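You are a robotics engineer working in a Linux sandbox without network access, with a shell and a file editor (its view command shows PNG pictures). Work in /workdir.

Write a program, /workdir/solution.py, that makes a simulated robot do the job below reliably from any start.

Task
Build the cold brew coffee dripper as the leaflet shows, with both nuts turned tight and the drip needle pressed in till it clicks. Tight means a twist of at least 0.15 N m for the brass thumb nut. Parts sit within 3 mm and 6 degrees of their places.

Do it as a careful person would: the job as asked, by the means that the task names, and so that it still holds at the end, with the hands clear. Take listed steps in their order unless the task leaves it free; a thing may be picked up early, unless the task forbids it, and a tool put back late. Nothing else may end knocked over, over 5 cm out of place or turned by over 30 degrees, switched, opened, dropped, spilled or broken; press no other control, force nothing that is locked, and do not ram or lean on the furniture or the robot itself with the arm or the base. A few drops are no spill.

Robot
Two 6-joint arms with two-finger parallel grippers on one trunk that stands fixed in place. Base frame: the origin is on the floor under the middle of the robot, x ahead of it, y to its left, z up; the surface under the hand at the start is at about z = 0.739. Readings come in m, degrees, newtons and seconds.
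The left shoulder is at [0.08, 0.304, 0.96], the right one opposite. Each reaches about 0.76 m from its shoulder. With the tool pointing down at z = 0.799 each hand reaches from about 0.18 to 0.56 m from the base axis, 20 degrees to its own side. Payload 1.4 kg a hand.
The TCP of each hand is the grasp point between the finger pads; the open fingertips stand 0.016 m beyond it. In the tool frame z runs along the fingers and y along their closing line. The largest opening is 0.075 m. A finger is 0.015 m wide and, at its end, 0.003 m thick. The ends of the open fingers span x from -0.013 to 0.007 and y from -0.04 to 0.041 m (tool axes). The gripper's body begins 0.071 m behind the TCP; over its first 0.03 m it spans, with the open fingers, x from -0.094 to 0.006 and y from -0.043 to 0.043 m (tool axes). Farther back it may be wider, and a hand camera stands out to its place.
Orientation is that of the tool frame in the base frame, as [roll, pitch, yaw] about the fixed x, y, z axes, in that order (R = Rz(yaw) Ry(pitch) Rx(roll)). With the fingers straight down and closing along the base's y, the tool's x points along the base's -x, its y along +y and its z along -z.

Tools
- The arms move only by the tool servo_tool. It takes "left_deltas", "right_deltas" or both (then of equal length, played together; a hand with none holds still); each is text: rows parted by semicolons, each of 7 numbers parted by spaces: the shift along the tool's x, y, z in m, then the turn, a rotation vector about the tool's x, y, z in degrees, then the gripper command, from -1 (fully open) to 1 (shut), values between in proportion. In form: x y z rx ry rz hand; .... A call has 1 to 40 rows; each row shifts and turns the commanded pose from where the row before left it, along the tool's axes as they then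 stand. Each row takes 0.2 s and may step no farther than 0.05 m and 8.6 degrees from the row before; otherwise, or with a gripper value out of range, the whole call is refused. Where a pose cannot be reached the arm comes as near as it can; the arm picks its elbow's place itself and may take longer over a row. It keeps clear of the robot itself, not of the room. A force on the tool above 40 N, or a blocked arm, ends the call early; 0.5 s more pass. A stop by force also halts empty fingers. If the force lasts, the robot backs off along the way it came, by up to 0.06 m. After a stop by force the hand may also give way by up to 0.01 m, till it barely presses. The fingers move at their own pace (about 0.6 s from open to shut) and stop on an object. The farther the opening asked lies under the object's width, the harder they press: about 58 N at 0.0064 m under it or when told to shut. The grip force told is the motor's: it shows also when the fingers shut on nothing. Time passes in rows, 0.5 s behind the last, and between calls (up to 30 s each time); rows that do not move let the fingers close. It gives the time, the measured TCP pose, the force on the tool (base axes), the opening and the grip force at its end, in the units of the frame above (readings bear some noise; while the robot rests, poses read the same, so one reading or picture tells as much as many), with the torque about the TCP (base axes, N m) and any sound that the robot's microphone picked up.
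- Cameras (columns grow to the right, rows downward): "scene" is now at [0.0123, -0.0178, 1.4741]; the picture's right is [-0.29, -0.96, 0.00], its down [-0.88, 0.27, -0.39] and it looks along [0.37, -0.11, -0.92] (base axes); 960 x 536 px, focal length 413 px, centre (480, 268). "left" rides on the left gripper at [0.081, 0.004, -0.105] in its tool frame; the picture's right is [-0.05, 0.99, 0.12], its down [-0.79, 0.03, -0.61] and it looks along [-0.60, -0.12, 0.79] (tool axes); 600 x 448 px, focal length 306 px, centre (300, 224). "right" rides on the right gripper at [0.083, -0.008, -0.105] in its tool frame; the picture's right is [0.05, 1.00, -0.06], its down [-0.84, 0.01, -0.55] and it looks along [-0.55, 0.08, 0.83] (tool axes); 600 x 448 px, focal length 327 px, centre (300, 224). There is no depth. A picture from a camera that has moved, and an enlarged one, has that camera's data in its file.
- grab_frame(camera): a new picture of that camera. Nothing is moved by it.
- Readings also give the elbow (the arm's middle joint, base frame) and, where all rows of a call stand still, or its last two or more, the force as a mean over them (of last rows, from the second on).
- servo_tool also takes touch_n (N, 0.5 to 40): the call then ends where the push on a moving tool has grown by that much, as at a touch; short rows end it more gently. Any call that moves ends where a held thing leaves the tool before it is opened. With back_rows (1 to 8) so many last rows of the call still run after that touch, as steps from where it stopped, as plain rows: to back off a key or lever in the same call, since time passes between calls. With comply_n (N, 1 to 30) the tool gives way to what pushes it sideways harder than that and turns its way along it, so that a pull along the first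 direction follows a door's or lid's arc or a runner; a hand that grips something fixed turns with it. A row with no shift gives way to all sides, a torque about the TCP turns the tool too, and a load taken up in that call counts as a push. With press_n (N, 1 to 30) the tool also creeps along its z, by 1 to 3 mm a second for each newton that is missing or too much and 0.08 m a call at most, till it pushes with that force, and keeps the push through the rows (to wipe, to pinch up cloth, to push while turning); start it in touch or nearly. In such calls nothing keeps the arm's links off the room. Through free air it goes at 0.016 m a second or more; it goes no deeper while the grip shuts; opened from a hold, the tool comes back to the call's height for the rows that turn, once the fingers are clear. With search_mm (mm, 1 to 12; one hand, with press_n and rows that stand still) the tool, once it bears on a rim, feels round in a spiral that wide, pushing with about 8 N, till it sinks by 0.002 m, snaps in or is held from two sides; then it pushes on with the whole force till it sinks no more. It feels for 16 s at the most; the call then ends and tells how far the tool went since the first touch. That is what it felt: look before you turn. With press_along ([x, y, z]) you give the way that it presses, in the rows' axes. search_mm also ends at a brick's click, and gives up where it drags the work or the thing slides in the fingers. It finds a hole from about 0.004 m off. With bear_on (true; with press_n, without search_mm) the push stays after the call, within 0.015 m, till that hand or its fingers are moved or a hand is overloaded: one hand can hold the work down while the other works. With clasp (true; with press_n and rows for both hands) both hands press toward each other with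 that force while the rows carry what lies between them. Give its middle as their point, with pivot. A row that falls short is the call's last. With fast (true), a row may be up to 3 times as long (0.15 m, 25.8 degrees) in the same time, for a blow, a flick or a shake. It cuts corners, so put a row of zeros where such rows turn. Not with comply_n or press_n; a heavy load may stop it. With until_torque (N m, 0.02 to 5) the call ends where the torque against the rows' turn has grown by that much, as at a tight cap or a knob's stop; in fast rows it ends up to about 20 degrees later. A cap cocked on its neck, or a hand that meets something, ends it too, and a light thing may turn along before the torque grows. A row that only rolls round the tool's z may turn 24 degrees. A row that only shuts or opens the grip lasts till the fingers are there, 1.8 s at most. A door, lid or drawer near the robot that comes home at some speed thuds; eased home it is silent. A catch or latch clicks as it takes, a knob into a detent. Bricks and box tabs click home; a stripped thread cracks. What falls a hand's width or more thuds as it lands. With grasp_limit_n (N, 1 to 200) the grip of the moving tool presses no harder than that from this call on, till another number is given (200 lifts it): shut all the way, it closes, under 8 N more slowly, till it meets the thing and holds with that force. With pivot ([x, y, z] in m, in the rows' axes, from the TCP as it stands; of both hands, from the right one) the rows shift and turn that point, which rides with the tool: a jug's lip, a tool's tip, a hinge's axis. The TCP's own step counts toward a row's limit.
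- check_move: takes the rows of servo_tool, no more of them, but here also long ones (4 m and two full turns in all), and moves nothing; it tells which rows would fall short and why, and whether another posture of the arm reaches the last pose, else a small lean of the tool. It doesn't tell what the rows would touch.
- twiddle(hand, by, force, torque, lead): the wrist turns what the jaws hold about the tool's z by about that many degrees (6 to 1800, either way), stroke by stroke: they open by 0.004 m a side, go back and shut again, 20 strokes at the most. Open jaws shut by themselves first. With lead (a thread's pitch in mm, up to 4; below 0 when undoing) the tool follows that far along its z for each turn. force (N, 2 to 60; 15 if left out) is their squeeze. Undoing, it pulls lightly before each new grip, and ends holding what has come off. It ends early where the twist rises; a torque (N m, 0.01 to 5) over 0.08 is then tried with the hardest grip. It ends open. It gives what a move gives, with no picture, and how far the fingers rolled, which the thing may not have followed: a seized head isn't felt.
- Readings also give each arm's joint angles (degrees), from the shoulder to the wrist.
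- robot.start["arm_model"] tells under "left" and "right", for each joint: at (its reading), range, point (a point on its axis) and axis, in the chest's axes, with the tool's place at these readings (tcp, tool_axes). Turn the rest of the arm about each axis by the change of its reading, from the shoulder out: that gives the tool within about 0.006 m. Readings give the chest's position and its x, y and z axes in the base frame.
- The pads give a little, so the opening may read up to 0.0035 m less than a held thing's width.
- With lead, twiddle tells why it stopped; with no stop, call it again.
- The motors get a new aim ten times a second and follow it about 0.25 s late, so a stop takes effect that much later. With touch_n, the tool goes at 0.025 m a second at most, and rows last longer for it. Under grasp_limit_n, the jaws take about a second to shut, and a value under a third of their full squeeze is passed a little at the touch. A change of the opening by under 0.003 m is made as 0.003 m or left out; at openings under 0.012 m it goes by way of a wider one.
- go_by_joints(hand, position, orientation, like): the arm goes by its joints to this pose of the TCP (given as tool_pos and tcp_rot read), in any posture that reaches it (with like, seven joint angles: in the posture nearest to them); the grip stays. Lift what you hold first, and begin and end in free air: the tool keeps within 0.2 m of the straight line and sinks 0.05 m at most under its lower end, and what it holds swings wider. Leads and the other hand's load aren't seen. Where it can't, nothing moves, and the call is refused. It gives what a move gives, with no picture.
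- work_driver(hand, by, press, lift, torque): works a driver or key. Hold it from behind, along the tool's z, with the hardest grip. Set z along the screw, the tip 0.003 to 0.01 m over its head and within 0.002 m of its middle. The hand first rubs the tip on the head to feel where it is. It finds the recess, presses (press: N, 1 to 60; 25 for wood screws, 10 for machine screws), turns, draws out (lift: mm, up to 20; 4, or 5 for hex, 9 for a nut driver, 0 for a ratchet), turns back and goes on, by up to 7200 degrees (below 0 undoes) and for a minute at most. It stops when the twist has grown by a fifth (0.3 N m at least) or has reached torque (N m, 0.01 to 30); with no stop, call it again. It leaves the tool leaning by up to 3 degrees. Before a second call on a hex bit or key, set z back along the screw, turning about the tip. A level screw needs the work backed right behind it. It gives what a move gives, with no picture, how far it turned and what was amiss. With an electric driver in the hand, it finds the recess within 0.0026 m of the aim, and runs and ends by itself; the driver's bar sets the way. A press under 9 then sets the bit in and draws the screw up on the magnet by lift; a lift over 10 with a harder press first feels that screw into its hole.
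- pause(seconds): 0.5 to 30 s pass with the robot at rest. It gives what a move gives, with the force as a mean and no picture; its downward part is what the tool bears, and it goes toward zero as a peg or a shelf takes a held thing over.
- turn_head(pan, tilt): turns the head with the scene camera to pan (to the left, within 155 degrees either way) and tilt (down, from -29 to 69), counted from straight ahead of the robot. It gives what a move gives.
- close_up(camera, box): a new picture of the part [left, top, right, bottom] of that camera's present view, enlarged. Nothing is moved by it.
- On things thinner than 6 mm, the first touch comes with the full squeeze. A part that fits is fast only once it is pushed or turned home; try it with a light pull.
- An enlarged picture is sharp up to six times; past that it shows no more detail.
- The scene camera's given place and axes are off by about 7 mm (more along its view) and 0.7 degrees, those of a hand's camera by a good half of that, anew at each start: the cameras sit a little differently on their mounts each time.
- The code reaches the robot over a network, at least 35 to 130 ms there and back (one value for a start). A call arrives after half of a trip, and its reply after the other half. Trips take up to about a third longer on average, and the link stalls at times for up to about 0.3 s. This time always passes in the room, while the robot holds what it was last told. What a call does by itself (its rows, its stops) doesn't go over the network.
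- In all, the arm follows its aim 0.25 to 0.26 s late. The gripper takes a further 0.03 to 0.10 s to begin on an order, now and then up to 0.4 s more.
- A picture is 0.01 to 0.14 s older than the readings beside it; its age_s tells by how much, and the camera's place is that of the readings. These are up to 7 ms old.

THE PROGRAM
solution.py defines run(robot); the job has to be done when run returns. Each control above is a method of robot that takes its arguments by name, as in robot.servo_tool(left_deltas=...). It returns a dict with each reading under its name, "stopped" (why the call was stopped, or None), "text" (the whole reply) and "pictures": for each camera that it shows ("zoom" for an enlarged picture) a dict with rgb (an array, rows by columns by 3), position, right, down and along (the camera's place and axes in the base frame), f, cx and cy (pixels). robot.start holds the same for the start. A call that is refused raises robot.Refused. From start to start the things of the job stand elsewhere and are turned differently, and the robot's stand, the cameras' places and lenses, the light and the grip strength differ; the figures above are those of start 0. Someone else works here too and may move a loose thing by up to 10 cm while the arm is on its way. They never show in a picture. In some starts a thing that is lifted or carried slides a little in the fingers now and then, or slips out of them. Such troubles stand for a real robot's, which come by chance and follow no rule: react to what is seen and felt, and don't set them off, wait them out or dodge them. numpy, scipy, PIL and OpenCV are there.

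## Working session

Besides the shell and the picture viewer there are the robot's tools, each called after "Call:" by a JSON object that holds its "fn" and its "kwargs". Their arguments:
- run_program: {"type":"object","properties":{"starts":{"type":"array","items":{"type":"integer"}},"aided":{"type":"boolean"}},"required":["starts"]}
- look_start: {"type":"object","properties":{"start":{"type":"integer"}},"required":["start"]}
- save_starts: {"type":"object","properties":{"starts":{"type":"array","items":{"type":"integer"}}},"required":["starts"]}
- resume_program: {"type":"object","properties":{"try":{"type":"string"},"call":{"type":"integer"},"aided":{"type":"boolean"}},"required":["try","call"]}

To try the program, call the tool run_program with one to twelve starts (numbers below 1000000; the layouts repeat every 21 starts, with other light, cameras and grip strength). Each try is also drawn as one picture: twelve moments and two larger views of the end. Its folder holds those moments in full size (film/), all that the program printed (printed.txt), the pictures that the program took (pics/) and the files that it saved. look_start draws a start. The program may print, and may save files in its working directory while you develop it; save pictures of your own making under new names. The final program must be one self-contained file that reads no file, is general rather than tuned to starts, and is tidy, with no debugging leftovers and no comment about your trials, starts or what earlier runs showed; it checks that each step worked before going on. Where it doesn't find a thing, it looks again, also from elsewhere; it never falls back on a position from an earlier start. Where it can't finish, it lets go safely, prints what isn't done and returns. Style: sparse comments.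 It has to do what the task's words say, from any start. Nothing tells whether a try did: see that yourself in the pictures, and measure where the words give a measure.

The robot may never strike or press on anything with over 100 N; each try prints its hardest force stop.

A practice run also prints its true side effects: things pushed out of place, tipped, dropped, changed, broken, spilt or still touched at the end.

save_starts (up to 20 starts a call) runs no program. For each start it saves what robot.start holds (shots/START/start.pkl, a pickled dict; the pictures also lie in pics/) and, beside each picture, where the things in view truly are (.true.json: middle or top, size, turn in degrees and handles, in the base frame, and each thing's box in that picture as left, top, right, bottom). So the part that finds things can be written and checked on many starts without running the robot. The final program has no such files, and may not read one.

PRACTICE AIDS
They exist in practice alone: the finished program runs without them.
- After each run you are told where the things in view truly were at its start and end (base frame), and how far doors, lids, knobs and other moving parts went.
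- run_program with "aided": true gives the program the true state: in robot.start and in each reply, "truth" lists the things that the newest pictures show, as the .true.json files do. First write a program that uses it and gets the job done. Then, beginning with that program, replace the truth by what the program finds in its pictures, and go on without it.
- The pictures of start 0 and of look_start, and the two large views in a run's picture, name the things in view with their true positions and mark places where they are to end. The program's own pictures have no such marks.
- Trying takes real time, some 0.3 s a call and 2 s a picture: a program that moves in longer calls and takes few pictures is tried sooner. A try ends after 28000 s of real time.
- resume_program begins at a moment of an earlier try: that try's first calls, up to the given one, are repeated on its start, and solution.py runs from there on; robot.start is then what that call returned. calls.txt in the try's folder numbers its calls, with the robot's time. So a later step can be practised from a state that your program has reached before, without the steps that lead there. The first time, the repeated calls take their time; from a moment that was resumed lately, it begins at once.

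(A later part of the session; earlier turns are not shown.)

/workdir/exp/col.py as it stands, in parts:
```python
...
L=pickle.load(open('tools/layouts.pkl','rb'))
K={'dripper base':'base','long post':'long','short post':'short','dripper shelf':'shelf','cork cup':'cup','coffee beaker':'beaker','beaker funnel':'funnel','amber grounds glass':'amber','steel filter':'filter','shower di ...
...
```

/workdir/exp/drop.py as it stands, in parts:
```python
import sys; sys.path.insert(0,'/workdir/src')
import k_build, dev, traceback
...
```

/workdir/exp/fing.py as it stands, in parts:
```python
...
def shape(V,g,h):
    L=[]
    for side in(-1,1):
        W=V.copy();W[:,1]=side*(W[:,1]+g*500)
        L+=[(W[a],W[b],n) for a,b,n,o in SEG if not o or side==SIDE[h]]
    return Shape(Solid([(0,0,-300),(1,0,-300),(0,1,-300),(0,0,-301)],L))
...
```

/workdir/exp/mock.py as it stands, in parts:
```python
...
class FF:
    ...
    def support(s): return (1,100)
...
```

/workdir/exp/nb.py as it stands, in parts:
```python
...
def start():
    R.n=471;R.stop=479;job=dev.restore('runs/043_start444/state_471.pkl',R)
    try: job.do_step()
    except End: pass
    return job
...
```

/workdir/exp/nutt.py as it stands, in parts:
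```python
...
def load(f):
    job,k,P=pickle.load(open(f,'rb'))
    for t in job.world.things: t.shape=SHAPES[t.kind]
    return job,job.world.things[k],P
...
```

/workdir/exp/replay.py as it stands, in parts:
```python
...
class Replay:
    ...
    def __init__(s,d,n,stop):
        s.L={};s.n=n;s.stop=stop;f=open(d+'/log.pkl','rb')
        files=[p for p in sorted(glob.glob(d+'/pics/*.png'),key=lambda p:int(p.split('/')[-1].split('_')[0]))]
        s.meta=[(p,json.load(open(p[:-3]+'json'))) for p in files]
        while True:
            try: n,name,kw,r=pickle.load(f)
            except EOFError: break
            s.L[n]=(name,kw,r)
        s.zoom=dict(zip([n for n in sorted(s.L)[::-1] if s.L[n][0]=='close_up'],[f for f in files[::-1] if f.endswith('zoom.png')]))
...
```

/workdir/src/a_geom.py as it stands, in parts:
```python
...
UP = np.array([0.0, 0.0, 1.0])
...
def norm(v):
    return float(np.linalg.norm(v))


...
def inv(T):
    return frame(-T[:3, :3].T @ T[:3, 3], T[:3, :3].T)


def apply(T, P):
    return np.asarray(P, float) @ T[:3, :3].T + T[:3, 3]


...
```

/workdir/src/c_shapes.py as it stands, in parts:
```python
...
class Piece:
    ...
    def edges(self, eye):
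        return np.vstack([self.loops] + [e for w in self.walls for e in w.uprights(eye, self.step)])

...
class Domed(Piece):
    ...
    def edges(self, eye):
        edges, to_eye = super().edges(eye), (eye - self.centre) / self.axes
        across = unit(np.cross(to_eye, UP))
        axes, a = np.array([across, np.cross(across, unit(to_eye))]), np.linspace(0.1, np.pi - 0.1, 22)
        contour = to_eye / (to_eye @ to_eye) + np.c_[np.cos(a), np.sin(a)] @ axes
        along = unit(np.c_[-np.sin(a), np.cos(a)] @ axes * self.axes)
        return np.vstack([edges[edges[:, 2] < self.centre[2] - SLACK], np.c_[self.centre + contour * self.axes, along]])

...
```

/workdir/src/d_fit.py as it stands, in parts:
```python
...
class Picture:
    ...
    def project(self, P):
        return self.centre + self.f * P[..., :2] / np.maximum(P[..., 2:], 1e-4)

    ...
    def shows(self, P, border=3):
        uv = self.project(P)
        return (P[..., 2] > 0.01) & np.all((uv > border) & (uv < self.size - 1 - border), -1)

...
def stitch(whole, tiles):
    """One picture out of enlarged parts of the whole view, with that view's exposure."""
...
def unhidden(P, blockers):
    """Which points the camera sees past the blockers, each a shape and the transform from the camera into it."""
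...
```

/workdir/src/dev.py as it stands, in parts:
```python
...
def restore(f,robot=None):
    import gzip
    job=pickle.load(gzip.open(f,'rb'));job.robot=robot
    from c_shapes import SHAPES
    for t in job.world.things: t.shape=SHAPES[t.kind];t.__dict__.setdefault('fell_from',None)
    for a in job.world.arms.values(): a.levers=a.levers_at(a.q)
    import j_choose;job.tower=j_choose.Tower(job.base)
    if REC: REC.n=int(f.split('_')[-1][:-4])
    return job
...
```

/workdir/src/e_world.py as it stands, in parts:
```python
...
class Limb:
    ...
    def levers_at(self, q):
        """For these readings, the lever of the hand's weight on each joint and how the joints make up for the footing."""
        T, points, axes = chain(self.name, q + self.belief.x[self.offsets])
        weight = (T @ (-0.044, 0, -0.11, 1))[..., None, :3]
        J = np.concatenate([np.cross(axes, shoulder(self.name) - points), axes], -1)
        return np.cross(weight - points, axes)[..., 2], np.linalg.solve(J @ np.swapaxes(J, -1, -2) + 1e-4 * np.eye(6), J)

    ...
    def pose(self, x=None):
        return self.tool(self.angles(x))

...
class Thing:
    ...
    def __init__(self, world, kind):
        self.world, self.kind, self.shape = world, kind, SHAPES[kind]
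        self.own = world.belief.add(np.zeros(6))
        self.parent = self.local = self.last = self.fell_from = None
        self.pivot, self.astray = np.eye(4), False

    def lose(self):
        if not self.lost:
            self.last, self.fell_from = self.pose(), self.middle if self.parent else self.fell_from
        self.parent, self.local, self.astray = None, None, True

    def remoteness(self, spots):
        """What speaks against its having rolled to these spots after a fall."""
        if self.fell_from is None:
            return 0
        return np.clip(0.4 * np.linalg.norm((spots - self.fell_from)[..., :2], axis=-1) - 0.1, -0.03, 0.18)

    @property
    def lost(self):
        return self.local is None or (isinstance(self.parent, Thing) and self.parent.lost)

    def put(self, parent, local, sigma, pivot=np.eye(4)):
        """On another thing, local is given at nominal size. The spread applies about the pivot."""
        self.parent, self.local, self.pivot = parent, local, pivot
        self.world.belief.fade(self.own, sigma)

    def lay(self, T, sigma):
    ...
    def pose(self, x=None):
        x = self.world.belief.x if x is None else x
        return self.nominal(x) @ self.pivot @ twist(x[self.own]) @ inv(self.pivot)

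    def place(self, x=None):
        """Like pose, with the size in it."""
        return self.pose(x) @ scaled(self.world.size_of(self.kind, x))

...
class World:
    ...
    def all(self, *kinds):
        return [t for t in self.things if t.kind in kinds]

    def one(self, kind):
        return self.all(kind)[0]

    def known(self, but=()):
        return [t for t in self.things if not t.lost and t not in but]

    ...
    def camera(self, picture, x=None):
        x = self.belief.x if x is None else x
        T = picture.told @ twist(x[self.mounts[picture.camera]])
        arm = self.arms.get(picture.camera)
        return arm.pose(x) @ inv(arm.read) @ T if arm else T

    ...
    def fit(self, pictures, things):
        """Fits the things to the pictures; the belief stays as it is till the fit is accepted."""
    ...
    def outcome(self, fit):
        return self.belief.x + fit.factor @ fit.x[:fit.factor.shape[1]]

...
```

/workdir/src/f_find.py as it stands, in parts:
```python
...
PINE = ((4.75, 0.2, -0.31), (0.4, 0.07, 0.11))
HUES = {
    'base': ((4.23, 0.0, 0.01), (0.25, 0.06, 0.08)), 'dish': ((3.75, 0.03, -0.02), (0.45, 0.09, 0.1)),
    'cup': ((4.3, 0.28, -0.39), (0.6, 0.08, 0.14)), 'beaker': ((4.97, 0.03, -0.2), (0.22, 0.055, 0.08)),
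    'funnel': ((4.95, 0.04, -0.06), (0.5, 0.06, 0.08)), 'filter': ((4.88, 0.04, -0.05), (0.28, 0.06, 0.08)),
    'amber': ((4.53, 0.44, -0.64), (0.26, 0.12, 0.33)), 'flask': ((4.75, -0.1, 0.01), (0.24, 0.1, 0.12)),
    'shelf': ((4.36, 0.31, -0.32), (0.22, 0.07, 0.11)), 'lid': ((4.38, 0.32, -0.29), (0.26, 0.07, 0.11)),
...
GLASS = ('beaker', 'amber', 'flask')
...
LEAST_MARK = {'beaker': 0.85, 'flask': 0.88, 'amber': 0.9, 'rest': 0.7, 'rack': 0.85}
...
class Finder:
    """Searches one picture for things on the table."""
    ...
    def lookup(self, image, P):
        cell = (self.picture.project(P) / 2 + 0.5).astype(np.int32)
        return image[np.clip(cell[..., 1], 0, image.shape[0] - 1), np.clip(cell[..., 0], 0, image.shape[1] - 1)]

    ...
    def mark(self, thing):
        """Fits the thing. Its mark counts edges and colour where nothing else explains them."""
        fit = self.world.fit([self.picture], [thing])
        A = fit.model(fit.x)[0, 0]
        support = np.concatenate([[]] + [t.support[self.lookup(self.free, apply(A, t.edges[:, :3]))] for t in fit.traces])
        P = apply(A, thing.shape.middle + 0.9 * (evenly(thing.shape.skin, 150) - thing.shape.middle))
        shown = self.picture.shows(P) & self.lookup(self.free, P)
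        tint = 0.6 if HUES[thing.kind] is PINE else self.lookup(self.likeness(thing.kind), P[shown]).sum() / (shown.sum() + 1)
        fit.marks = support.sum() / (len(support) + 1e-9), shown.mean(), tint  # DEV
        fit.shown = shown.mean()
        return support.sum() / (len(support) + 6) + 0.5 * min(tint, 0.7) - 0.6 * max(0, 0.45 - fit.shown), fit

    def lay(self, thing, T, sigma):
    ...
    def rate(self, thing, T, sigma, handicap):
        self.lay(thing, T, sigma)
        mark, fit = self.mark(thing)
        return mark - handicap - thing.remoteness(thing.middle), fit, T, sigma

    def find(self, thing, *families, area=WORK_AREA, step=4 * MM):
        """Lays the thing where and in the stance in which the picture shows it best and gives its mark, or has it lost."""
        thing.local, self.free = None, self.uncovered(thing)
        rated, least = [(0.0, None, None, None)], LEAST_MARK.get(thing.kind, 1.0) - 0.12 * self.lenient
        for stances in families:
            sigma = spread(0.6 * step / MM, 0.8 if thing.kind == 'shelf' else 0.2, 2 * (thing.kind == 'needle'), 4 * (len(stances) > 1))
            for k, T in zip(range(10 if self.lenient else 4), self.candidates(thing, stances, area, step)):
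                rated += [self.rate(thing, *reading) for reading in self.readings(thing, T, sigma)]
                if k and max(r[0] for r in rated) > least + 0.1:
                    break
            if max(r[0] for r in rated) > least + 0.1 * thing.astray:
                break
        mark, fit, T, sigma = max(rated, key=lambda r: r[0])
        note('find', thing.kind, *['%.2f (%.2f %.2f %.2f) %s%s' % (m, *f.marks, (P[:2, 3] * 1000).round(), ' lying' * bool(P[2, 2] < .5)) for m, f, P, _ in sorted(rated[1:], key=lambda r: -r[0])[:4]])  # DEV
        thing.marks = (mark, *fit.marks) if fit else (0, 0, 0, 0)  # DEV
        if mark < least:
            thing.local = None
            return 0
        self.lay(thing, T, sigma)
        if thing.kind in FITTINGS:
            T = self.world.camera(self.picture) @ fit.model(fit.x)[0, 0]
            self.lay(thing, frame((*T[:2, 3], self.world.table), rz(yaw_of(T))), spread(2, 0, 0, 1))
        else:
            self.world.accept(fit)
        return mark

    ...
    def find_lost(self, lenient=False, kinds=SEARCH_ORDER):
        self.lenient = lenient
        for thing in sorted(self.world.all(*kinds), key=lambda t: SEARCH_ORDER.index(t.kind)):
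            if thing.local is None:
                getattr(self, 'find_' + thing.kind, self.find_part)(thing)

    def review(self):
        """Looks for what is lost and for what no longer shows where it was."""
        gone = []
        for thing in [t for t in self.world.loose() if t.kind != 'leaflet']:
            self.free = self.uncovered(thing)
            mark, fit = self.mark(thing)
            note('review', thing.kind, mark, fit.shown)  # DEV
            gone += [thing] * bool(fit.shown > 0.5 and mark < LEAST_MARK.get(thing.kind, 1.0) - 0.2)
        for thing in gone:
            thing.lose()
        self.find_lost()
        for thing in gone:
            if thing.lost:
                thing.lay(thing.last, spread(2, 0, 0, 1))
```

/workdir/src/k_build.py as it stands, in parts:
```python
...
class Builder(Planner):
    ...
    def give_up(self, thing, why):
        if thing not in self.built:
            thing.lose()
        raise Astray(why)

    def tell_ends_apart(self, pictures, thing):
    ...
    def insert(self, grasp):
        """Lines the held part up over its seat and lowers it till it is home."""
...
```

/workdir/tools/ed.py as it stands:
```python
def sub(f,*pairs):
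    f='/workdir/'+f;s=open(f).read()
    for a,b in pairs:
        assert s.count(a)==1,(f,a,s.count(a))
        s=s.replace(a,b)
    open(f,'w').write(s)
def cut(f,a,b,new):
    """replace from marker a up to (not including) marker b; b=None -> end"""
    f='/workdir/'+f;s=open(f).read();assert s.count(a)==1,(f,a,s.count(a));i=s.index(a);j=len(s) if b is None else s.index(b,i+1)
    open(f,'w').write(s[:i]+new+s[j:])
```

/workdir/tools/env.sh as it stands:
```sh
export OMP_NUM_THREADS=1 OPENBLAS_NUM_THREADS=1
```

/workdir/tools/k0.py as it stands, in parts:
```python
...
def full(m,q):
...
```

View /workdir/pics/m.png

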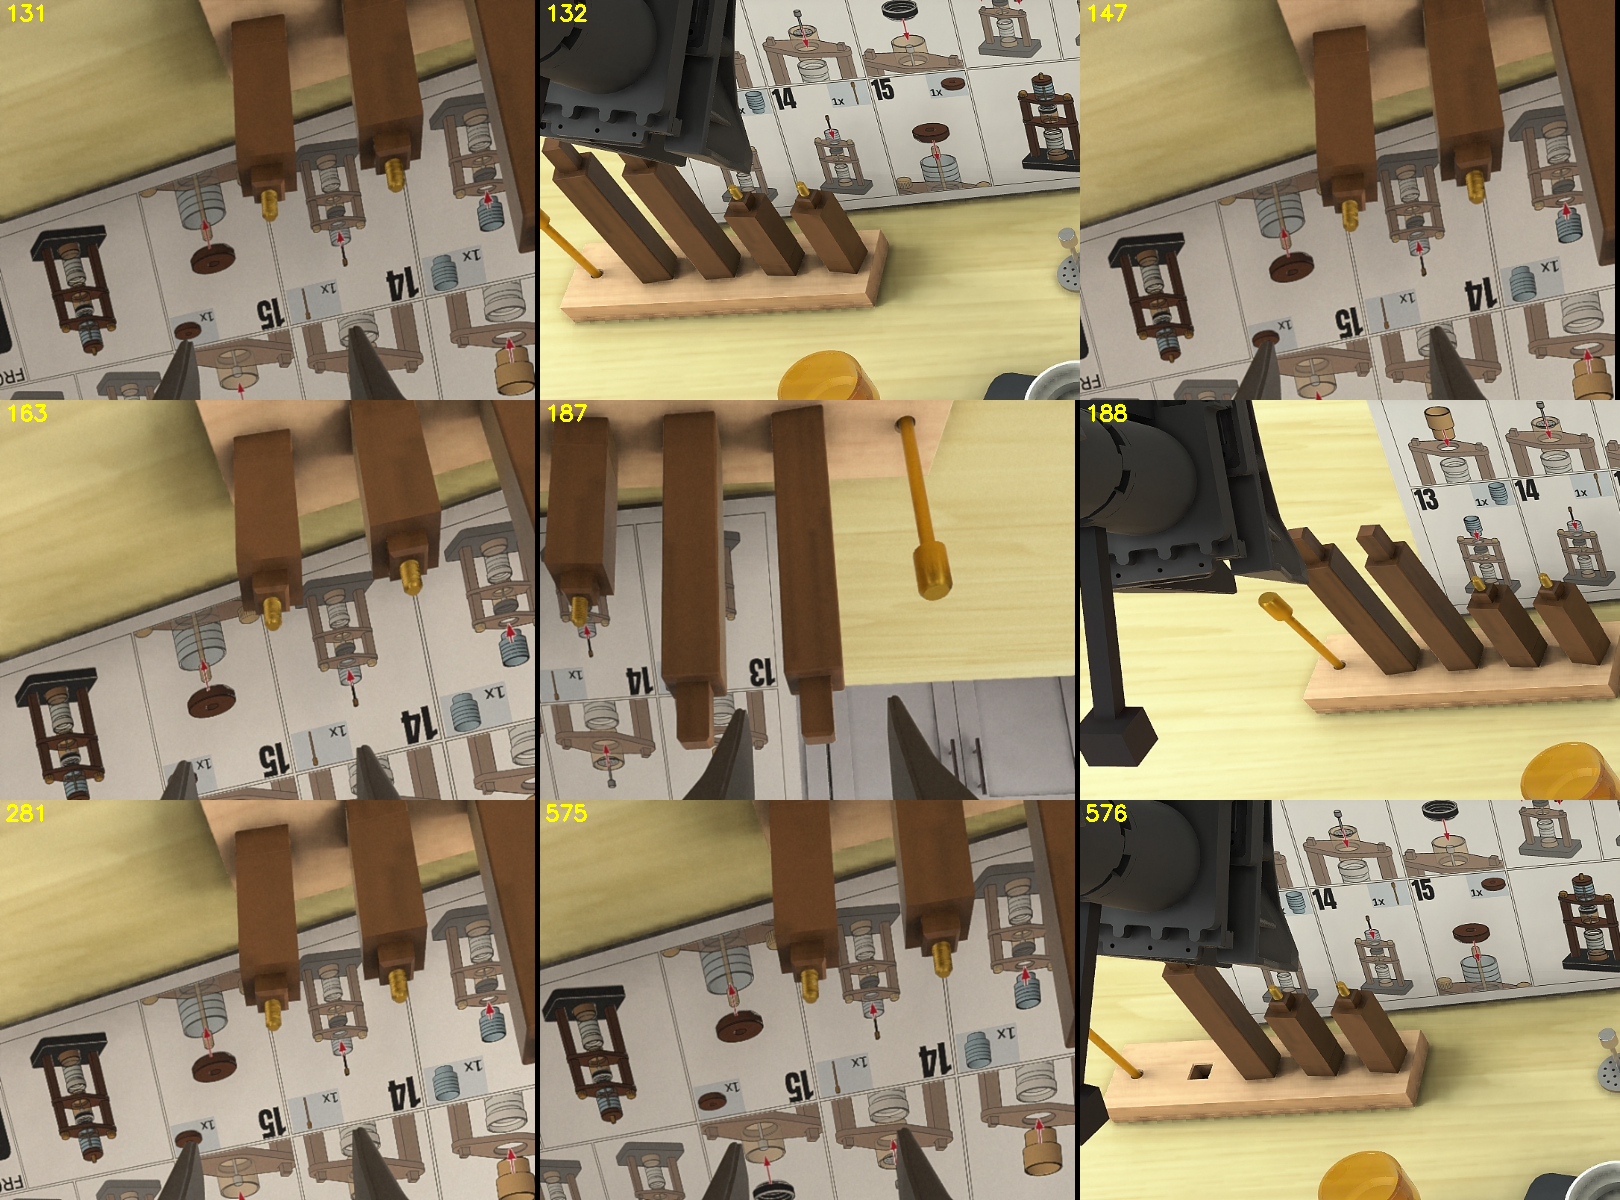

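```bash
cd /workdir && cat exp/det2.py; ls runs/053_start507/pics | head -40 | tr '\n' ' '; cat runs/053_start507/pics/$(ls runs/053_start507/pics | grep zoom.json | head -1); cat src/d_fit.py
```

```text
"""The first search of the mosaic, on all runs that have one, against the true layouts."""
import sys; sys.path[:0]=['/workdir/exp','/workdir/tools']
import det
from replay import *
from col import K,L
def one(d):
    st=int(d.split('start')[1]);dev.OUT=open('/tmp/det_%d.txt'%st,'w')
    if st<200: w,p=det.survey(d,False)
    else:
        R=Replay(d,0,11);R.start=R.get(0);job=Builder(R);w=job.world
        try: job.survey()
        except End: pass
    T=[t for t in L[st%21] if t['name'] in K];E=[]
    for t in T: E.append(min([x.middle-t['centre'] for x in w.all(K[t['name']]) if not x.lost],key=norm,default=np.full(3,np.nan)))
    E=(np.array(E)-np.nanmedian(E,0))*1000
    return '%d lost %s off %s'%(st,[t.kind for t in w.things if t.lost],['%s %s'%(K[t['name']],e.round()) for t,e in zip(T,E) if norm(e[:2])>22 or abs(e[2])>8])
if __name__=='__main__':
    from multiprocessing import Pool
    ds=sys.argv[1:] or sorted(glob.glob('runs/01[012]_start1*')+[f[:-8] for f in glob.glob('runs/0[3-9]?_start[2-9]??/log.pkl')])
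    with Pool(2) as P: print(*P.map(one,ds,1),sep='; ')
000_left.json 000_left.png 000_right.json 000_right.png 000_scene.json 000_scene.png 006_scene.json 006_scene.png 007_zoom.json 007_zoom.png 008_zoom.json 008_zoom.png 009_zoom.json 009_zoom.png 010_zoom.json 010_zoom.png 011_zoom.json 011_zoom.png 012_zoom.json 012_zoom.png 015_left.json 015_left.png 017_left.json 017_left.png 020_left.json 020_left.png 022_left.json 022_left.png 026_right.json 026_right.png 029_right.json 029_right.png 031_right.json 031_right.png 034_right.json 034_right.png 038_zoom.json 038_zoom.png 039_zoom.json 039_zoom.png {"position": [0.0297, 0.0001, 1.4877], "right": [0.0017, -1.0, 0.0], "down": [-0.8283, -0.0014, -0.5603], "along": [0.5603, 0.0009, -0.8283], "f": 1049.4, "cx": 1382.2, "cy": 66.3, "age_s": 0.051}from c_body import *


# ---------------------------------------------------------------- fitting shapes to pictures

OPPONENT = np.array([[0.3, 0.5, 0.2], [0.9, -0.9, 0.0], [0.35, 0.35, -0.7]], np.float32)


def sample(image, uv):
    uv = uv.astype(np.float32)
    return cv2.remap(image, uv[..., 0], uv[..., 1], cv2.INTER_LINEAR, borderMode=cv2.BORDER_REPLICATE)


def edge_strength(slope, light):
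    contrast = (slope / (0.8 + 0.012 * light)) ** 2
    return contrast / (1 + contrast)


class Picture:
    def __init__(self, data, camera=None):
        self.camera = camera
        self.rgb = np.asarray(data['rgb'], np.uint8)
        self.f = float(data['f'])
        self.centre = np.array([data['cx'], data['cy']]) - 0.5
        self.size = np.array(self.rgb.shape[1::-1])
        U, _, V = np.linalg.svd(np.c_[data['right'], data['down'], data['along']])
        self.told = frame(data['position'], U @ V)

    def project(self, P):
        return self.centre + self.f * P[..., :2] / np.maximum(P[..., 2:], 1e-4)

    def ray(self, uv):
        xy = (np.asarray(uv, float) - self.centre) / self.f
        return np.concatenate([xy, np.ones(xy.shape[:-1] + (1,))], -1)

    def shows(self, P, border=3):
        uv = self.project(P)
        return (P[..., 2] > 0.01) & np.all((uv > border) & (uv < self.size - 1 - border), -1)

    @cached_property
    def tones(self):
        return cv2.GaussianBlur(cv2.transform(self.rgb.astype(np.float32), OPPONENT), (0, 0), 0.6)

    @cached_property
    def hues(self):
        """Logarithms of brightness, redness and blueness at half size."""
        small = cv2.pyrDown(self.rgb).astype(np.float32)
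        return cv2.transform(np.log(small + 8), np.array([[1 / 3, 1 / 3, 1 / 3], [1, -1, 0], [0, -1, 1]]))

    @cached_property
    def pyramid(self):
        """Edge strength in eight directions, max-pooled to five resolutions."""
        gx = cv2.Sobel(self.tones, -1, 1, 0, scale=0.125)
        gy = cv2.Sobel(self.tones, -1, 0, 1, scale=0.125)
        add = np.ones((1, 3))
        a = cv2.GaussianBlur(cv2.transform(gx * gx - gy * gy, add), (0, 0), 1.0)
        b = cv2.GaussianBlur(cv2.transform(2 * gx * gy, add), (0, 0), 1.0)
        power, angle = cv2.cartToPolar(a, b)
        crest = power / (cv2.dilate(power, np.ones((3, 3))) + 1e-6)
        strength = edge_strength(0.7 * np.sqrt(power), cv2.blur(self.tones[..., 0], (7, 7))) * crest
        layers, levels = [], []
        for k in range(8):
            off = np.abs(np.abs(angle - np.float32(k * np.pi / 4)) - np.float32(np.pi))
            layers.append((255 * strength * np.clip((off - 2.1) / 0.5, 0, 1)).astype(np.uint8))
        for _ in range(5):
            levels.append(np.array([cv2.GaussianBlur(m, (3, 3), 0.7) for m in layers]))
            layers = [cv2.dilate(m, np.ones((3, 3)))[::2, ::2] for m in layers]
        return levels

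    def strength(self, uv, normal, level):
        """Edge strength, from 0 to 1, across the normals at these pixels."""
        maps = self.pyramid[level]
        way = np.round(np.arctan2(normal[..., 1], normal[..., 0]) * 8 / np.pi).astype(int) % 8
        cell = (uv / 2 ** level + 0.5).astype(np.int32)
        u, v = np.clip(cell[..., 0], 0, maps.shape[2] - 1), np.clip(cell[..., 1], 0, maps.shape[1] - 1)
        return maps[way, v, u] * np.float32(1 / 255)

    def crossings(self, uv, normal, reach):
        """Offsets and strengths of the edges that cross each normal."""
        steps = np.arange(-reach - 2, reach + 3)
        line = uv[:, None] + steps[:, None] * normal[:, None]
        along = normal[:, None, ::-1] * (1, -1)
        tones = sum(sample(self.tones, line + k * along) for k in (-3, -1.5, 0, 1.5, 3)) / 5
        slope = np.linalg.norm(tones[:, 2:] - tones[:, :-2], axis=2) / 2
        left, mid, right = slope[:, :-2], slope[:, 1:-1], slope[:, 2:]
        peak = (mid > left) & (mid >= right)
        fine = np.where(peak, 0.5 * (right - left) / (np.abs(2 * mid - left - right) + 1e-6), 0)
        return steps[2:-2] + fine, edge_strength(mid, tones[:, 2:-2, 0]) * peak


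def stitch(whole, tiles):
    """One picture out of enlarged parts of the whole view, with that view's exposure."""
    f = tiles[0]['f']
    corners = [-f / t['f'] * np.array([t['cx'], t['cy']]) for t in tiles]
    origin = np.min(corners, 0)
    ends = [c - origin + f / t['f'] * np.array(t['rgb'].shape[1::-1]) for t, c in zip(tiles, corners)]
    rgb = np.zeros((*np.max(ends, 0).astype(int)[::-1], 3), np.uint8)
    for t, corner in zip(tiles, corners):
        part, shrink = np.asarray(t['rgb'], np.uint8), whole['f'] / t['f']
        u, v = np.maximum(corner * whole['f'] / f + (whole['cx'], whole['cy']), 0).round().astype(int)
        same = whole['rgb'][v:v + round(part.shape[0] * shrink), u:u + round(part.shape[1] * shrink)]
        part = cv2.transform(part, np.diag(same.mean((0, 1)) / part.mean((0, 1))))
        cv2.warpAffine(part, np.c_[f / t['f'] * np.eye(2), corner - origin], rgb.shape[1::-1],
                       rgb, cv2.INTER_CUBIC, cv2.BORDER_TRANSPARENT)
    return dict(tiles[0], rgb=rgb, cx=-origin[0], cy=-origin[1])


def unhidden(P, blockers):
    """Which points the camera sees past the blockers, each a shape and the transform from the camera into it."""
    seen = np.ones(len(P), bool)
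    for shape, back in blockers:
        if seen.any():
            seen[seen] = ~shape.hides(apply(back, P[seen]), back[:3, 3])
    return seen


class Trace:
    """The visible edge points of one shape in one picture."""

    def __init__(self, picture, view, index, shape, A, blockers):
        self.picture, self.view, self.index = picture, view, index
        edges = shape.edges(np.linalg.inv(A)[:3, 3])
        edges = edges[picture.shows(apply(A, edges[:, :3]))]
        self.edges = edges[unhidden(apply(A, edges[:, :3]), blockers)]
        self.points = np.c_[self.edges[:, :3], np.ones(len(self.edges))]
        self.support = np.zeros(len(self.edges))

    def place(self, A, slopes):
        P = self.points @ A[:3].T
        self.depth = np.maximum(P[:, 2], 0.01)
        self.uv = self.picture.project(P)
        along = unit(self.picture.project(P + 1e-4 * self.edges[:, 3:] @ A[:3, :3].T) - self.uv)
        self.normal = along[:, ::-1] * (1, -1)
        dP = np.einsum('kij,nj->nik', slopes[:, :3], self.points)
        z = self.depth[:, None, None]
        self.motion = self.picture.f * (dP[:, :2] - P[:, :2, None] * dP[:, 2:] / z) / z
        self.across = np.einsum('ni,nik->nk', self.normal, self.motion)


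class Fit:
    """Finds the parameters, each of unit variance about zero, that lay shapes' edges on those of pictures.

    views holds each picture with its blockers; model(x) gives for each the shapes' transforms into its camera.
    """

    def __init__(self, views, shapes, model, count):
        self.views, self.shapes, self.model, self.x = views, shapes, model, np.zeros(count)
        self.information = np.eye(count)
        self.slopes = (np.array([model(0.01 * e) for e in np.eye(count)]) - model(self.x)) * 100
        self.retrace()

    def retrace(self):
        self.traces = []
        for v, ((picture, blockers), places) in enumerate(zip(self.views, self.model(self.x))):
            blockers = list(zip(self.shapes, np.linalg.inv(places))) + blockers
            traces = [Trace(picture, v, k, shape, places[k], blockers) for k, shape in enumerate(self.shapes)]
            self.traces += [t for t in traces if len(t.edges) > 3]
        self.place()

    def place(self):
        places = self.model(self.x)
        for t in self.traces:
            t.place(places[t.view, t.index], self.slopes[:, t.view, t.index])

    def search(self, rng, swarm=700, repeats=2):
        """Coarse-to-fine random search within the prior; it is linear, so it is repeated after a long step."""
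        if not self.traces:
            return self
        thin = max(1, sum(len(t.uv) for t in self.traces) // 500)
        picks = [slice(None, None, min(thin, 1 + len(t.uv) // 60)) for t in self.traces]
        across = np.vstack([t.across[k] for t, k in zip(self.traces, picks)])
        gain, axes = np.linalg.eigh(across.T @ across / len(across))
        if gain.sum() < 1.5:
            return self
        top = int(np.clip(np.ceil(np.log2(np.sqrt(gain.sum()) / 3 + 1e-3)), 0, 4))
        X = 1.3 * rng.standard_normal((2 * swarm, len(self.x)))
        X[0] = self.x
        X = self.x + (X - self.x) @ (axes * (gain > 0.05)) @ axes.T
        for level in np.repeat(np.arange(top, -1, -1), 2):
            score = -0.004 * len(across) * np.sum(X ** 2, 1)
            moves = (X - self.x).astype(np.float32)
            for t, k in zip(self.traces, picks):
                uv = np.tensordot(moves, t.motion[k].astype(np.float32), (1, 2)) + t.uv[k].astype(np.float32)
                score += t.picture.strength(uv, t.normal[k], level).sum(1)
            best = X[np.argsort(-score)[:swarm // 14]]
            spread = 0.7 * (gain > 0.05) / np.sqrt(1 + np.maximum(gain, 0) / 4.0 ** level)
            X = np.repeat(best, 13, 0)
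            X = np.vstack([best, X + (rng.standard_normal(X.shape) * spread) @ axes.T])
        pixels, self.x = np.abs(across @ (best[0] - self.x)).mean(), best[0]
        self.retrace()
        return self.search(rng, swarm, repeats - 1) if repeats and pixels > 15 else self

    def refine(self, widths=(2.5, 1.8, 1.2, 0.9, 0.8)):
        """Gauss-Newton steps toward softly assigned edges, with a shrinking tolerance in pixels."""
        for width in widths:
            found = [t.picture.crossings(t.uv, t.normal, int(3 * width + 2)) for t in self.traces]
            step = np.zeros(len(self.x))
            for _ in range(4):
                H, g = np.eye(len(self.x)), -self.x
                for t, (offset, strength) in zip(self.traces, found):
                    miss = offset - (t.across @ step)[:, None]
                    near = strength * np.exp(-0.5 * (miss / width) ** 2)
                    total = near.sum(1) + 1e-9
                    aim = (near * offset).sum(1) / total
                    weight = total / (total + 0.25) / (1.0 + (0.4 * MM * t.picture.f / t.depth) ** 2)
                    H = H + t.across.T @ (weight[:, None] * t.across)
                    g = g + t.across.T @ (weight * aim)
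                    t.support = (strength * np.exp(-0.5 * (miss / 1.2) ** 2)).max(1)
                step = np.linalg.solve(H, g)
            self.x, self.information = self.x + step, H
            self.place()
        return self

    def support(self, index=None, view=None):
        """How much of the visible outline lies on edges, and how many points that is of."""
        parts = [t.support for t in self.traces if index in (None, t.index) and view in (None, t.view)]
        if not parts:
            return 0.0, 0
        points = np.concatenate(parts)
        return float(points.mean()), len(points)
```

Call:
{"fn": "save_starts", "kwargs": {"starts": [507]}}

```text
shots/507: start.pkl, pics/000_scene.true.json, pics/000_right.true.json, pics/000_left.true.json
```

```bash
cd /workdir && . tools/env.sh && cat exp/det.py | head -40; cat > exp/cl.py <<'EOF'
"""First search of a clean run's mosaic (from pics/)."""
import sys; sys.path[:0]=['/workdir/exp','/workdir/tools','/workdir/src']
from k_build import *
import dev,glob,json,pickle
def pic(f):
    d=json.load(open(f[:-3]+'json'));d['rgb']=cv2.imread(f)[...,::-1].copy();return d
def mosaics(d):
    fs=sorted(glob.glob(d+'/pics/*.png'),key=lambda p:int(p.split('/')[-1].split('_')[0]))
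    return [fs[k:k+7] for k,f in enumerate(fs[:-6]) if f.endswith('scene.png') and all(g.endswith('zoom.png') for g in fs[k+1:k+7]) and int(fs[k+6].split('/')[-1].split('_')[0])==int(f.split('/')[-1].split('_')[0])+6]
def first(d):
    w=World(pickle.load(open('/workdir/shots/507/start.pkl','rb')),Arm)
    for a in w.arms.values(): a.q=a.parked;a.levers=a.levers_at(a.q)
    m=mosaics(d)[0];p=Picture(stitch(pic(m[0]),[pic(f) for f in m[1:]]),'scene')
    return w,Finder(w,p)
if __name__=='__main__':
    dev.OUT=sys.stdout;w,f=first(sys.argv[1]);f.find_lost()
    im=f.picture.rgb.copy();back=inv(w.camera(f.picture))
    for t in w.known():
        if t.kind in('long','short'):
            e=t.shape.edges(apply(np.linalg.inv(t.place()),w.camera(f.picture)[:3,3]))
            for u in f.picture.project(apply(back@t.place(),e[:,:3])): cv2.circle(im,tuple(u.round().astype(int).tolist()),1,(255,0,0) if t.kind=='long' else (0,90,255),-1)
    u=f.picture.project(apply(back,w.one('rack').position if not w.one('rack').lost else w.one('long').position)).astype(int)
    cv2.imwrite('pics/m.png',cv2.resize(im[max(0,u[1]-200):u[1]+80,max(0,u[0]-220):u[0]+200,::-1],None,fx=2.5,fy=2.5));print(w.scale,w.table)
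EOF
timeout 200 python exp/cl.py runs/053_start507 | cut -c1-220
```

```text
import sys; sys.path[:0]=['/workdir/exp','/workdir/tools']
from cal0 import *
from col import K,L
from f_find import *
import dev
def survey(d,verbose=True):
    dev.OUT=sys.stdout if verbose else open('/dev/null','w')
    log=loadlog(d);start=log[0][3]
    for h in SIDE: start['pictures'][h]=loadpic(f'{d}/pics/000_{h}.png')
    w=World(start)
    for h in SIDE: w.fit_fingers(Picture(start['pictures'][h],h))
    tiles=[]
    for n,name,kw,r in log:
        if 'left_tool_pos' in r and not tiles:
            for a in w.arms.values(): a.take_readings(r)
        if name=='grab_frame' and not tiles: whole=loadpic(r['file'])
        if name=='close_up': tiles.append(loadpic(r['file']))
    p=Picture(stitch(whole,tiles[:6]),'scene');t0=time.time()
    F=Finder(w,p);F.find_lost(False);F.find_lost(True);p.F=F
    print(d,'s %.3f table %.4f t %.1f'%(w.scale,w.table,time.time()-t0))
    return w,p
def overlay(w,p,k=1):
    im=cv2.resize(p.rgb,None,fx=k,fy=k,interpolation=cv2.INTER_AREA);B=inv(w.camera(p));bl=w.blockers(p)
    for t in w.known():
        A=B@t.place();tr=Trace(p,0,0,t.shape,A,bl)
        for u in (p.project(apply(A,tr.edges[:,:3]))+.5)*k: cv2.circle(im,tuple(u.astype(int).tolist()),0,(0,255,0),-1)
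    return im
if __name__=='__main__':
    mont([overlay(*survey(d),.62) for d in sys.argv[1:]],'pics/a.png',1)
 find base 1.20 (0.86 1.00 0.86) [400. 222.] 1.20 (0.86 1.00 0.86) [400. 246.]
 find shelf 1.20 (0.86 1.00 0.90) [424. -58.] 1.19 (0.85 1.00 0.89) [432.  74.] 1.16 (0.86 1.00 0.90) [424. -58.] 1.15 (0.85 1.00 0.89) [432.  74.]
 find shelf 1.19 (0.85 1.00 0.89) [432.  74.] 1.19 (0.85 1.00 0.89) [412.  78.] 1.15 (0.86 1.00 0.89) [412.  78.] 1.15 (0.85 1.00 0.89) [432.  74.]
 find long 1.15 (0.82 1.00 0.80) [564. 554.] 1.13 (0.80 0.80 0.89) [568. 514.] 1.07 (0.82 1.00 0.80) [568. 559.] 1.05 (0.81 0.80 0.89) [572. 518.]
 find long 1.14 (0.87 0.41 0.95) [576. 430.] 1.13 (0.80 0.80 0.89) [568. 514.] 1.06 (0.87 0.41 0.95) [581. 434.] 1.05 (0.81 0.80 0.89) [572. 518.]
 find short 1.26 (0.96 0.59 0.92) [564. 466.] 1.14 (0.92 0.59 0.92) [578. 478.] 0.91 (0.57 0.75 0.93) [604. 550.] 0.79 (0.54 0.76 0.93) [619. 564.]
 find short 0.92 (0.58 0.76 0.93) [608. 554.] 0.89 (0.55 0.85 0.75) [605. 556.] 0.86 (0.52 0.79 0.90) [566. 513.] 0.86 (0.52 0.79 0.90) [564. 510.]
 find rack 1.13 (0.86 0.61 0.60) [570. 518.] 0.91 (0.63 0.69 0.60) [566. 538.]
 find rest 1.08 (0.81 0.49 0.60) [432.   6.] 1.00 (0.72 0.53 0.60) [428.  50.]
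 find rest 1.08 (0.81 0.49 0.60) [432.   6.] 0.99 (0.71 0.51 0.60) [428.  50.]
 find rest 1.07 (0.79 0.49 0.60) [432.   6.] 0.95 (0.67 0.55 0.60) [428.  54.]
 find rest 1.08 (0.81 0.49 0.60) [432.   6.] 0.99 (0.71 0.51 0.60) [428.  50.]
 find needle 1.17 (0.90 1.00 0.62) [563. 606.] 1.13 (0.88 1.00 0.57) [559. 602.]
 find lid 1.22 (0.89 1.00 0.93) [ 556. -246.] 0.88 (0.67 1.00 0.45) [264. 578.]
 find dish 1.16 (0.83 1.00 0.83) [340. 518.] 0.88 (0.74 1.00 0.30) [640. -38.]
 find cup 1.14 (0.81 1.00 0.91) [260. 566.] 0.72 (0.52 1.00 0.41) [468. 418.]
 find funnel 1.18 (0.85 1.00 0.94) [636. -38.] 0.76 (0.58 1.00 0.39) [420. 394.]
 find amber 1.02 (0.67 1.00 0.84) [452. 402.] 0.71 (0.36 1.00 0.73) [464. 414.]
 find flask 1.01 (0.67 0.99 0.92) [588. 178.] 0.56 (0.31 0.87 0.52) [392. 366.]
 find filter 1.18 (0.85 1.00 0.77) [576. 270.] 0.62 (0.28 1.00 0.77) [384. 362.]
 find nut 1.14 (0.87 1.00 0.92) [ 332. -238.] 1.12 (0.85 1.00 0.92) [276. -34.]
 find nut 1.12 (0.85 1.00 0.92) [276. -34.] 0.74 (0.59 1.00 0.41) [684. 626.]
 find beaker 0.99 (0.65 0.85 0.88) [388. 362.] 0.80 (0.46 0.78 0.83) [400. 374.]
0.9232327101034271 0.7399433964147464
```

View /workdir/pics/m.png

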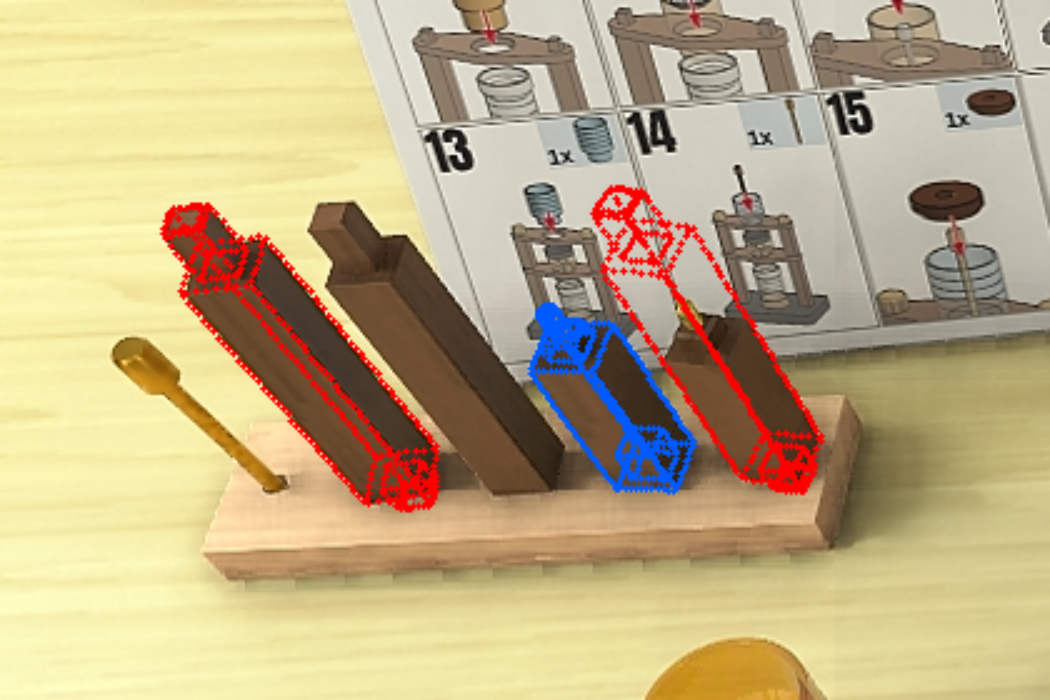

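```bash
cd /workdir && . tools/env.sh && cat > /tmp/e2.py <<'EOF'
import sys; sys.path.insert(0,'tools')
from ed import *
sub('src/e_world.py',
 ("self.pivot, self.astray = np.eye(4), False\n","self.pivot, self.astray, self.misses = np.eye(4), False, []\n"),
 ("""    @property
    def lost(self):""","""    def misses_at(self, T):
        \"\"\"How often a hand has gone for such a thing at this pose in vain.\"\"\"
        ends = np.outer((0, self.shape.height + self.shape.radius), UP)
        return sum(np.abs(apply(T - miss, ends)).max() < 0.012 for twin in self.world.all(self.kind) for miss in twin.misses)

    @property
    def lost(self):"""))
sub('src/f_find.py',
 ('''        """Fits the thing. Its mark counts edges and colour where nothing else explains them."""''',
  '''        """Fits the thing. Edges and colour count for it where nothing else explains them, and a wrong colour against it."""'''),
 ("""        shown = self.picture.shows(P) & self.lookup(self.free, P)
        tint = 0.6 if HUES[thing.kind] is PINE else self.lookup(self.likeness(thing.kind), P[shown]).sum() / (shown.sum() + 1)
        fit.marks = support.sum() / (len(support) + 1e-9), shown.mean(), tint  # DEV
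        fit.shown = shown.mean()
        return support.sum() / (len(support) + 6) + 0.5 * min(tint, 0.7) - 0.6 * max(0, 0.45 - fit.shown), fit
""","""        inside, free = self.picture.shows(P), self.lookup(self.free, P)
        likeness = np.full(len(P), 0.6) if HUES[thing.kind] is PINE else self.lookup(self.likeness(thing.kind), P)
        tint, fit.shown = likeness[inside & free].sum() / (np.sum(inside & free) + 1), np.mean(inside & free)
        wrong = np.mean(inside & ~free & (likeness < 0.1) & unhidden(P, fit.views[0][1])) * (thing.kind not in GLASS)
        fit.marks = support.sum() / (len(support) + 1e-9), fit.shown, tint, wrong  # DEV
        return support.sum() / (len(support) + 6) + 0.5 * (min(tint, 0.7) - wrong) - 0.6 * max(0, 0.45 - fit.shown), fit
"""),
 ("'%.2f (%.2f %.2f %.2f) %s%s'","'%.2f (%.2f %.2f %.2f %.2f) %s%s'"),
 ("        return mark - handicap - thing.remoteness(thing.middle), fit, T, sigma",
  "        handicap += thing.remoteness(thing.middle) + 0.04 * min(thing.misses_at(thing.pose(self.world.outcome(fit))), 3)\n        return mark - handicap, fit, T, sigma"),
 ('''        """Looks for what is lost and for what no longer shows where it was."""
        gone = []
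''','''        """Looks for what is lost, what no longer shows where it was and what may have been taken for something else."""
        gone, mistaken = [], {HUES[t.kind] for t in self.world.things if t.lost and len(t.misses) > 1}
'''),
 ("bool(fit.shown > 0.5 and mark < LEAST_MARK.get(thing.kind, 1.0) - 0.2)","bool(fit.shown > 0.5 and (mark < LEAST_MARK.get(thing.kind, 1.0) - 0.2 or HUES[thing.kind] in mistaken))"))
sub('src/k_build.py',("""        if thing not in self.built:
            thing.lose()
""","""        if thing not in self.built:
            thing.misses.append(thing.pose())
            thing.lose()
"""))
sub('src/dev.py',("t.__dict__.setdefault('fell_from',None)","t.__dict__.setdefault('fell_from',None);t.__dict__.setdefault('misses',[])"))
EOF
python /tmp/e2.py; timeout 200 python exp/cl.py runs/053_start507 | cut -c1-220 | sed -n 4,9p
cat > exp/det3.py <<'EOF'
"""Margins of the first search on all runs: for each thing the mark of the true place and the best false one."""
from cl import *
from col import K,L
import f_find
def one(d):
    st=int(d.split('start')[1]);dev.OUT=open('/dev/null','w');w,F=first(d);rows=[];rate=Finder.rate
    T=[t for t in L[st%21] if t['name'] in K]
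    def spy(self,thing,*a):
        r=rate(self,thing,*a);m=apply(thing.place(w.outcome(r[1])),thing.shape.middle)
        ds=[norm((m-t['centre'])[:2]) for t in T if K[t['name']]==thing.kind]
        if len(ds)==len(w.all(thing.kind)): rows.append((w.things.index(thing),thing.kind,min(ds)<.028,r[0],r[1].marks,m))
        return r
    Finder.rate=spy;F.find_lost();Finder.rate=rate
    return st,rows,[t.kind for t in w.things if t.lost]
if __name__=='__main__':
    from multiprocessing import Pool
    ds={}
    for d in sys.argv[2:] or sorted(glob.glob('runs/0[1-9]?_start[1-9]??')):
        try:
            if mosaics(d) and int(mosaics(d)[0][0].split('/')[-1][:3])<12: ds[d.split('start')[1]]=d
        except Exception: pass
    with Pool(2) as P: R=P.map(one,list(ds.values()),1)
    pickle.dump(R,open(sys.argv[1],'wb'));print(len(R))
    for st,rows,lost in R:
        out=[]
        for i in sorted({r[0] for r in rows}):
            r=[x for x in rows if x[0]==i];k=r[0][1];least=LEAST_MARK.get(k,1.)
            t=max([x for x in r if x[2]],key=lambda x:x[3],default=None);f=max([x[3] for x in r if not x[2]],default=0)
            if t is None or t[3]<least+.02 or t[3]-f<.1 or t[4][3]>.1: out.append('%s %.2f/%.2f%s'%(k,t[3] if t else 0,f,' w%.2f'%t[4][3] if t and t[4][3]>.05 else ''))
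        if out or lost: print(st,'L%d'%(st%21),lost or '',*out,sep=' | ')
EOF
timeout 570 python exp/det3.py /tmp/m1.pkl | cut -c1-200
```

```text
 find long 1.15 (0.82 1.00 0.80 0.00) [564. 554.] 1.12 (0.80 0.80 0.89 0.01) [568. 514.] 1.07 (0.82 1.00 0.80 0.00) [568. 559.] 1.05 (0.81 0.80 0.89 0.01) [572. 518.]
 find long 1.12 (0.80 0.80 0.89 0.01) [568. 514.] 1.05 (0.81 0.80 0.89 0.01) [572. 518.] 0.93 (0.87 0.41 0.95 0.43) [576. 430.] 0.85 (0.87 0.41 0.95 0.43) [581. 434.]
 find short 1.25 (0.96 0.57 0.92 0.01) [572. 474.] 1.23 (0.96 0.64 0.95 0.05) [576. 430.] 1.12 (0.93 0.64 0.95 0.05) [590. 441.] 1.11 (0.91 0.57 0.92 0.03) [586. 486.]
 find short 1.24 (0.96 0.64 0.95 0.04) [576. 434.] 1.24 (0.96 0.64 0.95 0.04) [568. 426.] 1.14 (0.94 0.64 0.95 0.04) [582. 437.] 1.12 (0.93 0.61 0.95 0.05) [590. 445.]
 find rack 1.15 (0.89 0.53 0.59 0.00) [570. 518.] 0.96 (0.69 0.55 0.59 0.00) [570. 538.]
 find rest 1.08 (0.81 0.49 0.59 0.00) [432.   7.] 0.99 (0.72 0.53 0.59 0.00) [428.  51.]
89
105 | L0 |  | short 1.20/1.10
106 | L1 | ['beaker'] | beaker 0.84/0.62
107 | L2 |  | short 1.20/1.10
110 | L5 |  | short 1.25/1.16
111 | L6 | ['amber'] | amber 0.77/0.40
113 | L8 |  | funnel 0.00/1.22 | amber 0.99/0.99 | dish 0.00/1.07
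124 | L19 | ['beaker'] | beaker 0.83/0.36
125 | L20 | ['beaker'] | beaker 0.00/0.42
226 | L16 |  | nut 1.02/0.49
301 | L7 |  | long 1.18/1.11 | short 1.13/1.04
320 | L5 | ['beaker'] | beaker 0.73/0.46 | short 1.23/1.14
321 | L6 | ['amber'] | amber 0.87/0.59
323 | L8 |  | short 1.18/1.08 | short 1.18/1.08
422 | L2 |  | short 1.19/1.10
444 | L3 | ['nut']
450 | L9 |  | beaker 0.69/0.97 | filter 0.00/1.14
452 | L11 |  | filter 0.00/1.17 | lid 0.00/1.19
453 | L12 | ['rest'] | long 1.16/1.08
455 | L14 |  | beaker 0.74/0.93
458 | L17 |  | short 1.20/1.10 | short 1.18/1.08
468 | L6 | ['amber'] | amber 0.80/0.56 | short 1.17/1.07
470 | L8 |  | dish 1.07/0.99
472 | L10 |  | short 1.15/1.05
478 | L16 |  | beaker 0.85/0.53
480 | L18 | ['beaker'] | beaker 0.70/0.56 | short 1.19/1.10 | short 1.18/1.10
487 | L4 |  | short 1.20/1.10 | short 1.19/1.10
488 | L5 |  | short 1.21/1.12 | short 1.24/1.16
489 | L6 | ['amber'] | amber 0.87/0.61
494 | L11 |  | filter 0.00/1.19
496 | L13 |  | beaker 0.72/0.93 | amber 0.68/0.98 | flask 0.83/0.96
502 | L19 |  | long 1.17/1.10 | long 1.05/1.01 | short 1.13/1.04
506 | L2 |  | short 1.22/1.13 | short 1.18/1.10
509 | L5 |  | short 1.25/1.16
511 | L7 |  | short 1.13/1.03
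513 | L9 |  | filter 1.15/1.14
516 | L12 |  | amber 0.92/0.59
520 | L16 |  | beaker 0.86/0.37
```

```bash
cd /workdir && . tools/env.sh && cat > /tmp/a.py <<'EOF'
import sys; sys.path[:0]=['/workdir/exp']
from cl import *
from col import K,L
R=pickle.load(open(sys.argv[1],'rb'));M={}
for st,rows,lost in R:
    T=[t for t in L[st%21] if t['name'] in K];out=[]
    for i in sorted({r[0] for r in rows}):
        r=[x for x in rows if x[0]==i];k=r[0][1];least=LEAST_MARK.get(k,1.)
        d=lambda x:min(norm((x[5]-t['centre'])[:2]) for t in T if K[t['name']]==k)
        b=max(r,key=lambda x:x[3]);tw=[max([x for x in rows if x[0]==j],key=lambda x:x[3]) for j in {x[0] for x in rows if x[1]==k}]
        o=[x for x in r if min(norm((x[5]-t[5])[:2]) for t in tw)>.025];f=max([x[3] for x in o],default=0)
        M.setdefault(k,[]).append((b[3],f,b[3]-f))
        if d(b)>.028 or b[3]-f<.12: out.append('%s %.2f d%.0f /%.2f'%(k,b[3],d(b)*1000,f))
    if out: print(st,'L%d'%(st%21),*out,sep=' | ')
for k,v in M.items(): v=np.array(v);print(k,'true min/5/50',np.percentile(v[:,0],[0,5,50]),'false 50/95/max',np.percentile(v[:,1],[50,95,100]),'margin min %.2f'%v[:,2].min())
EOF
python /tmp/a.py /tmp/m1.pkl | cut -c1-200
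```

```text
111 | L6 | long 1.14 d15 /1.07
113 | L8 | funnel 1.22 d28 /0.52 | dish 1.07 d30 /0.91
125 | L20 | beaker 0.42 d334 /0.41
450 | L9 | beaker 0.97 d28 /0.69 | filter 1.14 d38 /0.00
452 | L11 | filter 1.17 d32 /0.00 | lid 1.19 d30 /0.89
455 | L14 | beaker 0.93 d30 /0.62
470 | L8 | dish 1.07 d15 /0.99
491 | L8 | long 1.10 d13 /1.02
494 | L11 | filter 1.19 d30 /0.78
496 | L13 | beaker 0.93 d30 /0.70 | amber 0.98 d28 /0.68 | flask 0.96 d30 /0.65
513 | L9 | long 1.08 d12 /1.07
base true min/5/50 [1.09 1.13 1.17] false 50/95/max [0.   0.69 0.74] margin min 0.36
cup true min/5/50 [1.02 1.06 1.11] false 50/95/max [0.77 0.88 0.94] margin min 0.14
beaker true min/5/50 [0.42 0.84 0.95] false 50/95/max [0.47 0.75 0.8 ] margin min 0.01
funnel true min/5/50 [1.12 1.16 1.22] false 50/95/max [0.73 0.91 0.96] margin min 0.21
long true min/5/50 [1.05 1.1  1.16] false 50/95/max [0.   0.86 1.07] margin min 0.01
shelf true min/5/50 [1.07 1.1  1.14] false 50/95/max [0.   0.73 0.77] margin min 0.35
amber true min/5/50 [0.77 0.92 1.01] false 50/95/max [0.   0.69 0.73] margin min 0.24
filter true min/5/50 [1.07 1.11 1.15] false 50/95/max [0.   0.7  0.78] margin min 0.40
dish true min/5/50 [1.03 1.09 1.14] false 50/95/max [0.9  0.98 1.01] margin min 0.09
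short true min/5/50 [1.12 1.14 1.18] false 50/95/max [0.   0.75 1.04] margin min 0.13
flask true min/5/50 [0.93 0.95 1.01] false 50/95/max [0.   0.77 0.84] margin min 0.18
lid true min/5/50 [1.11 1.13 1.17] false 50/95/max [0.87 0.97 0.99] margin min 0.19
needle true min/5/50 [1.08 1.09 1.14] false 50/95/max [0. 0. 0.] margin min 1.08
nut true min/5/50 [1.02 1.04 1.12] false 50/95/max [0.   0.59 0.65] margin min 0.43
```

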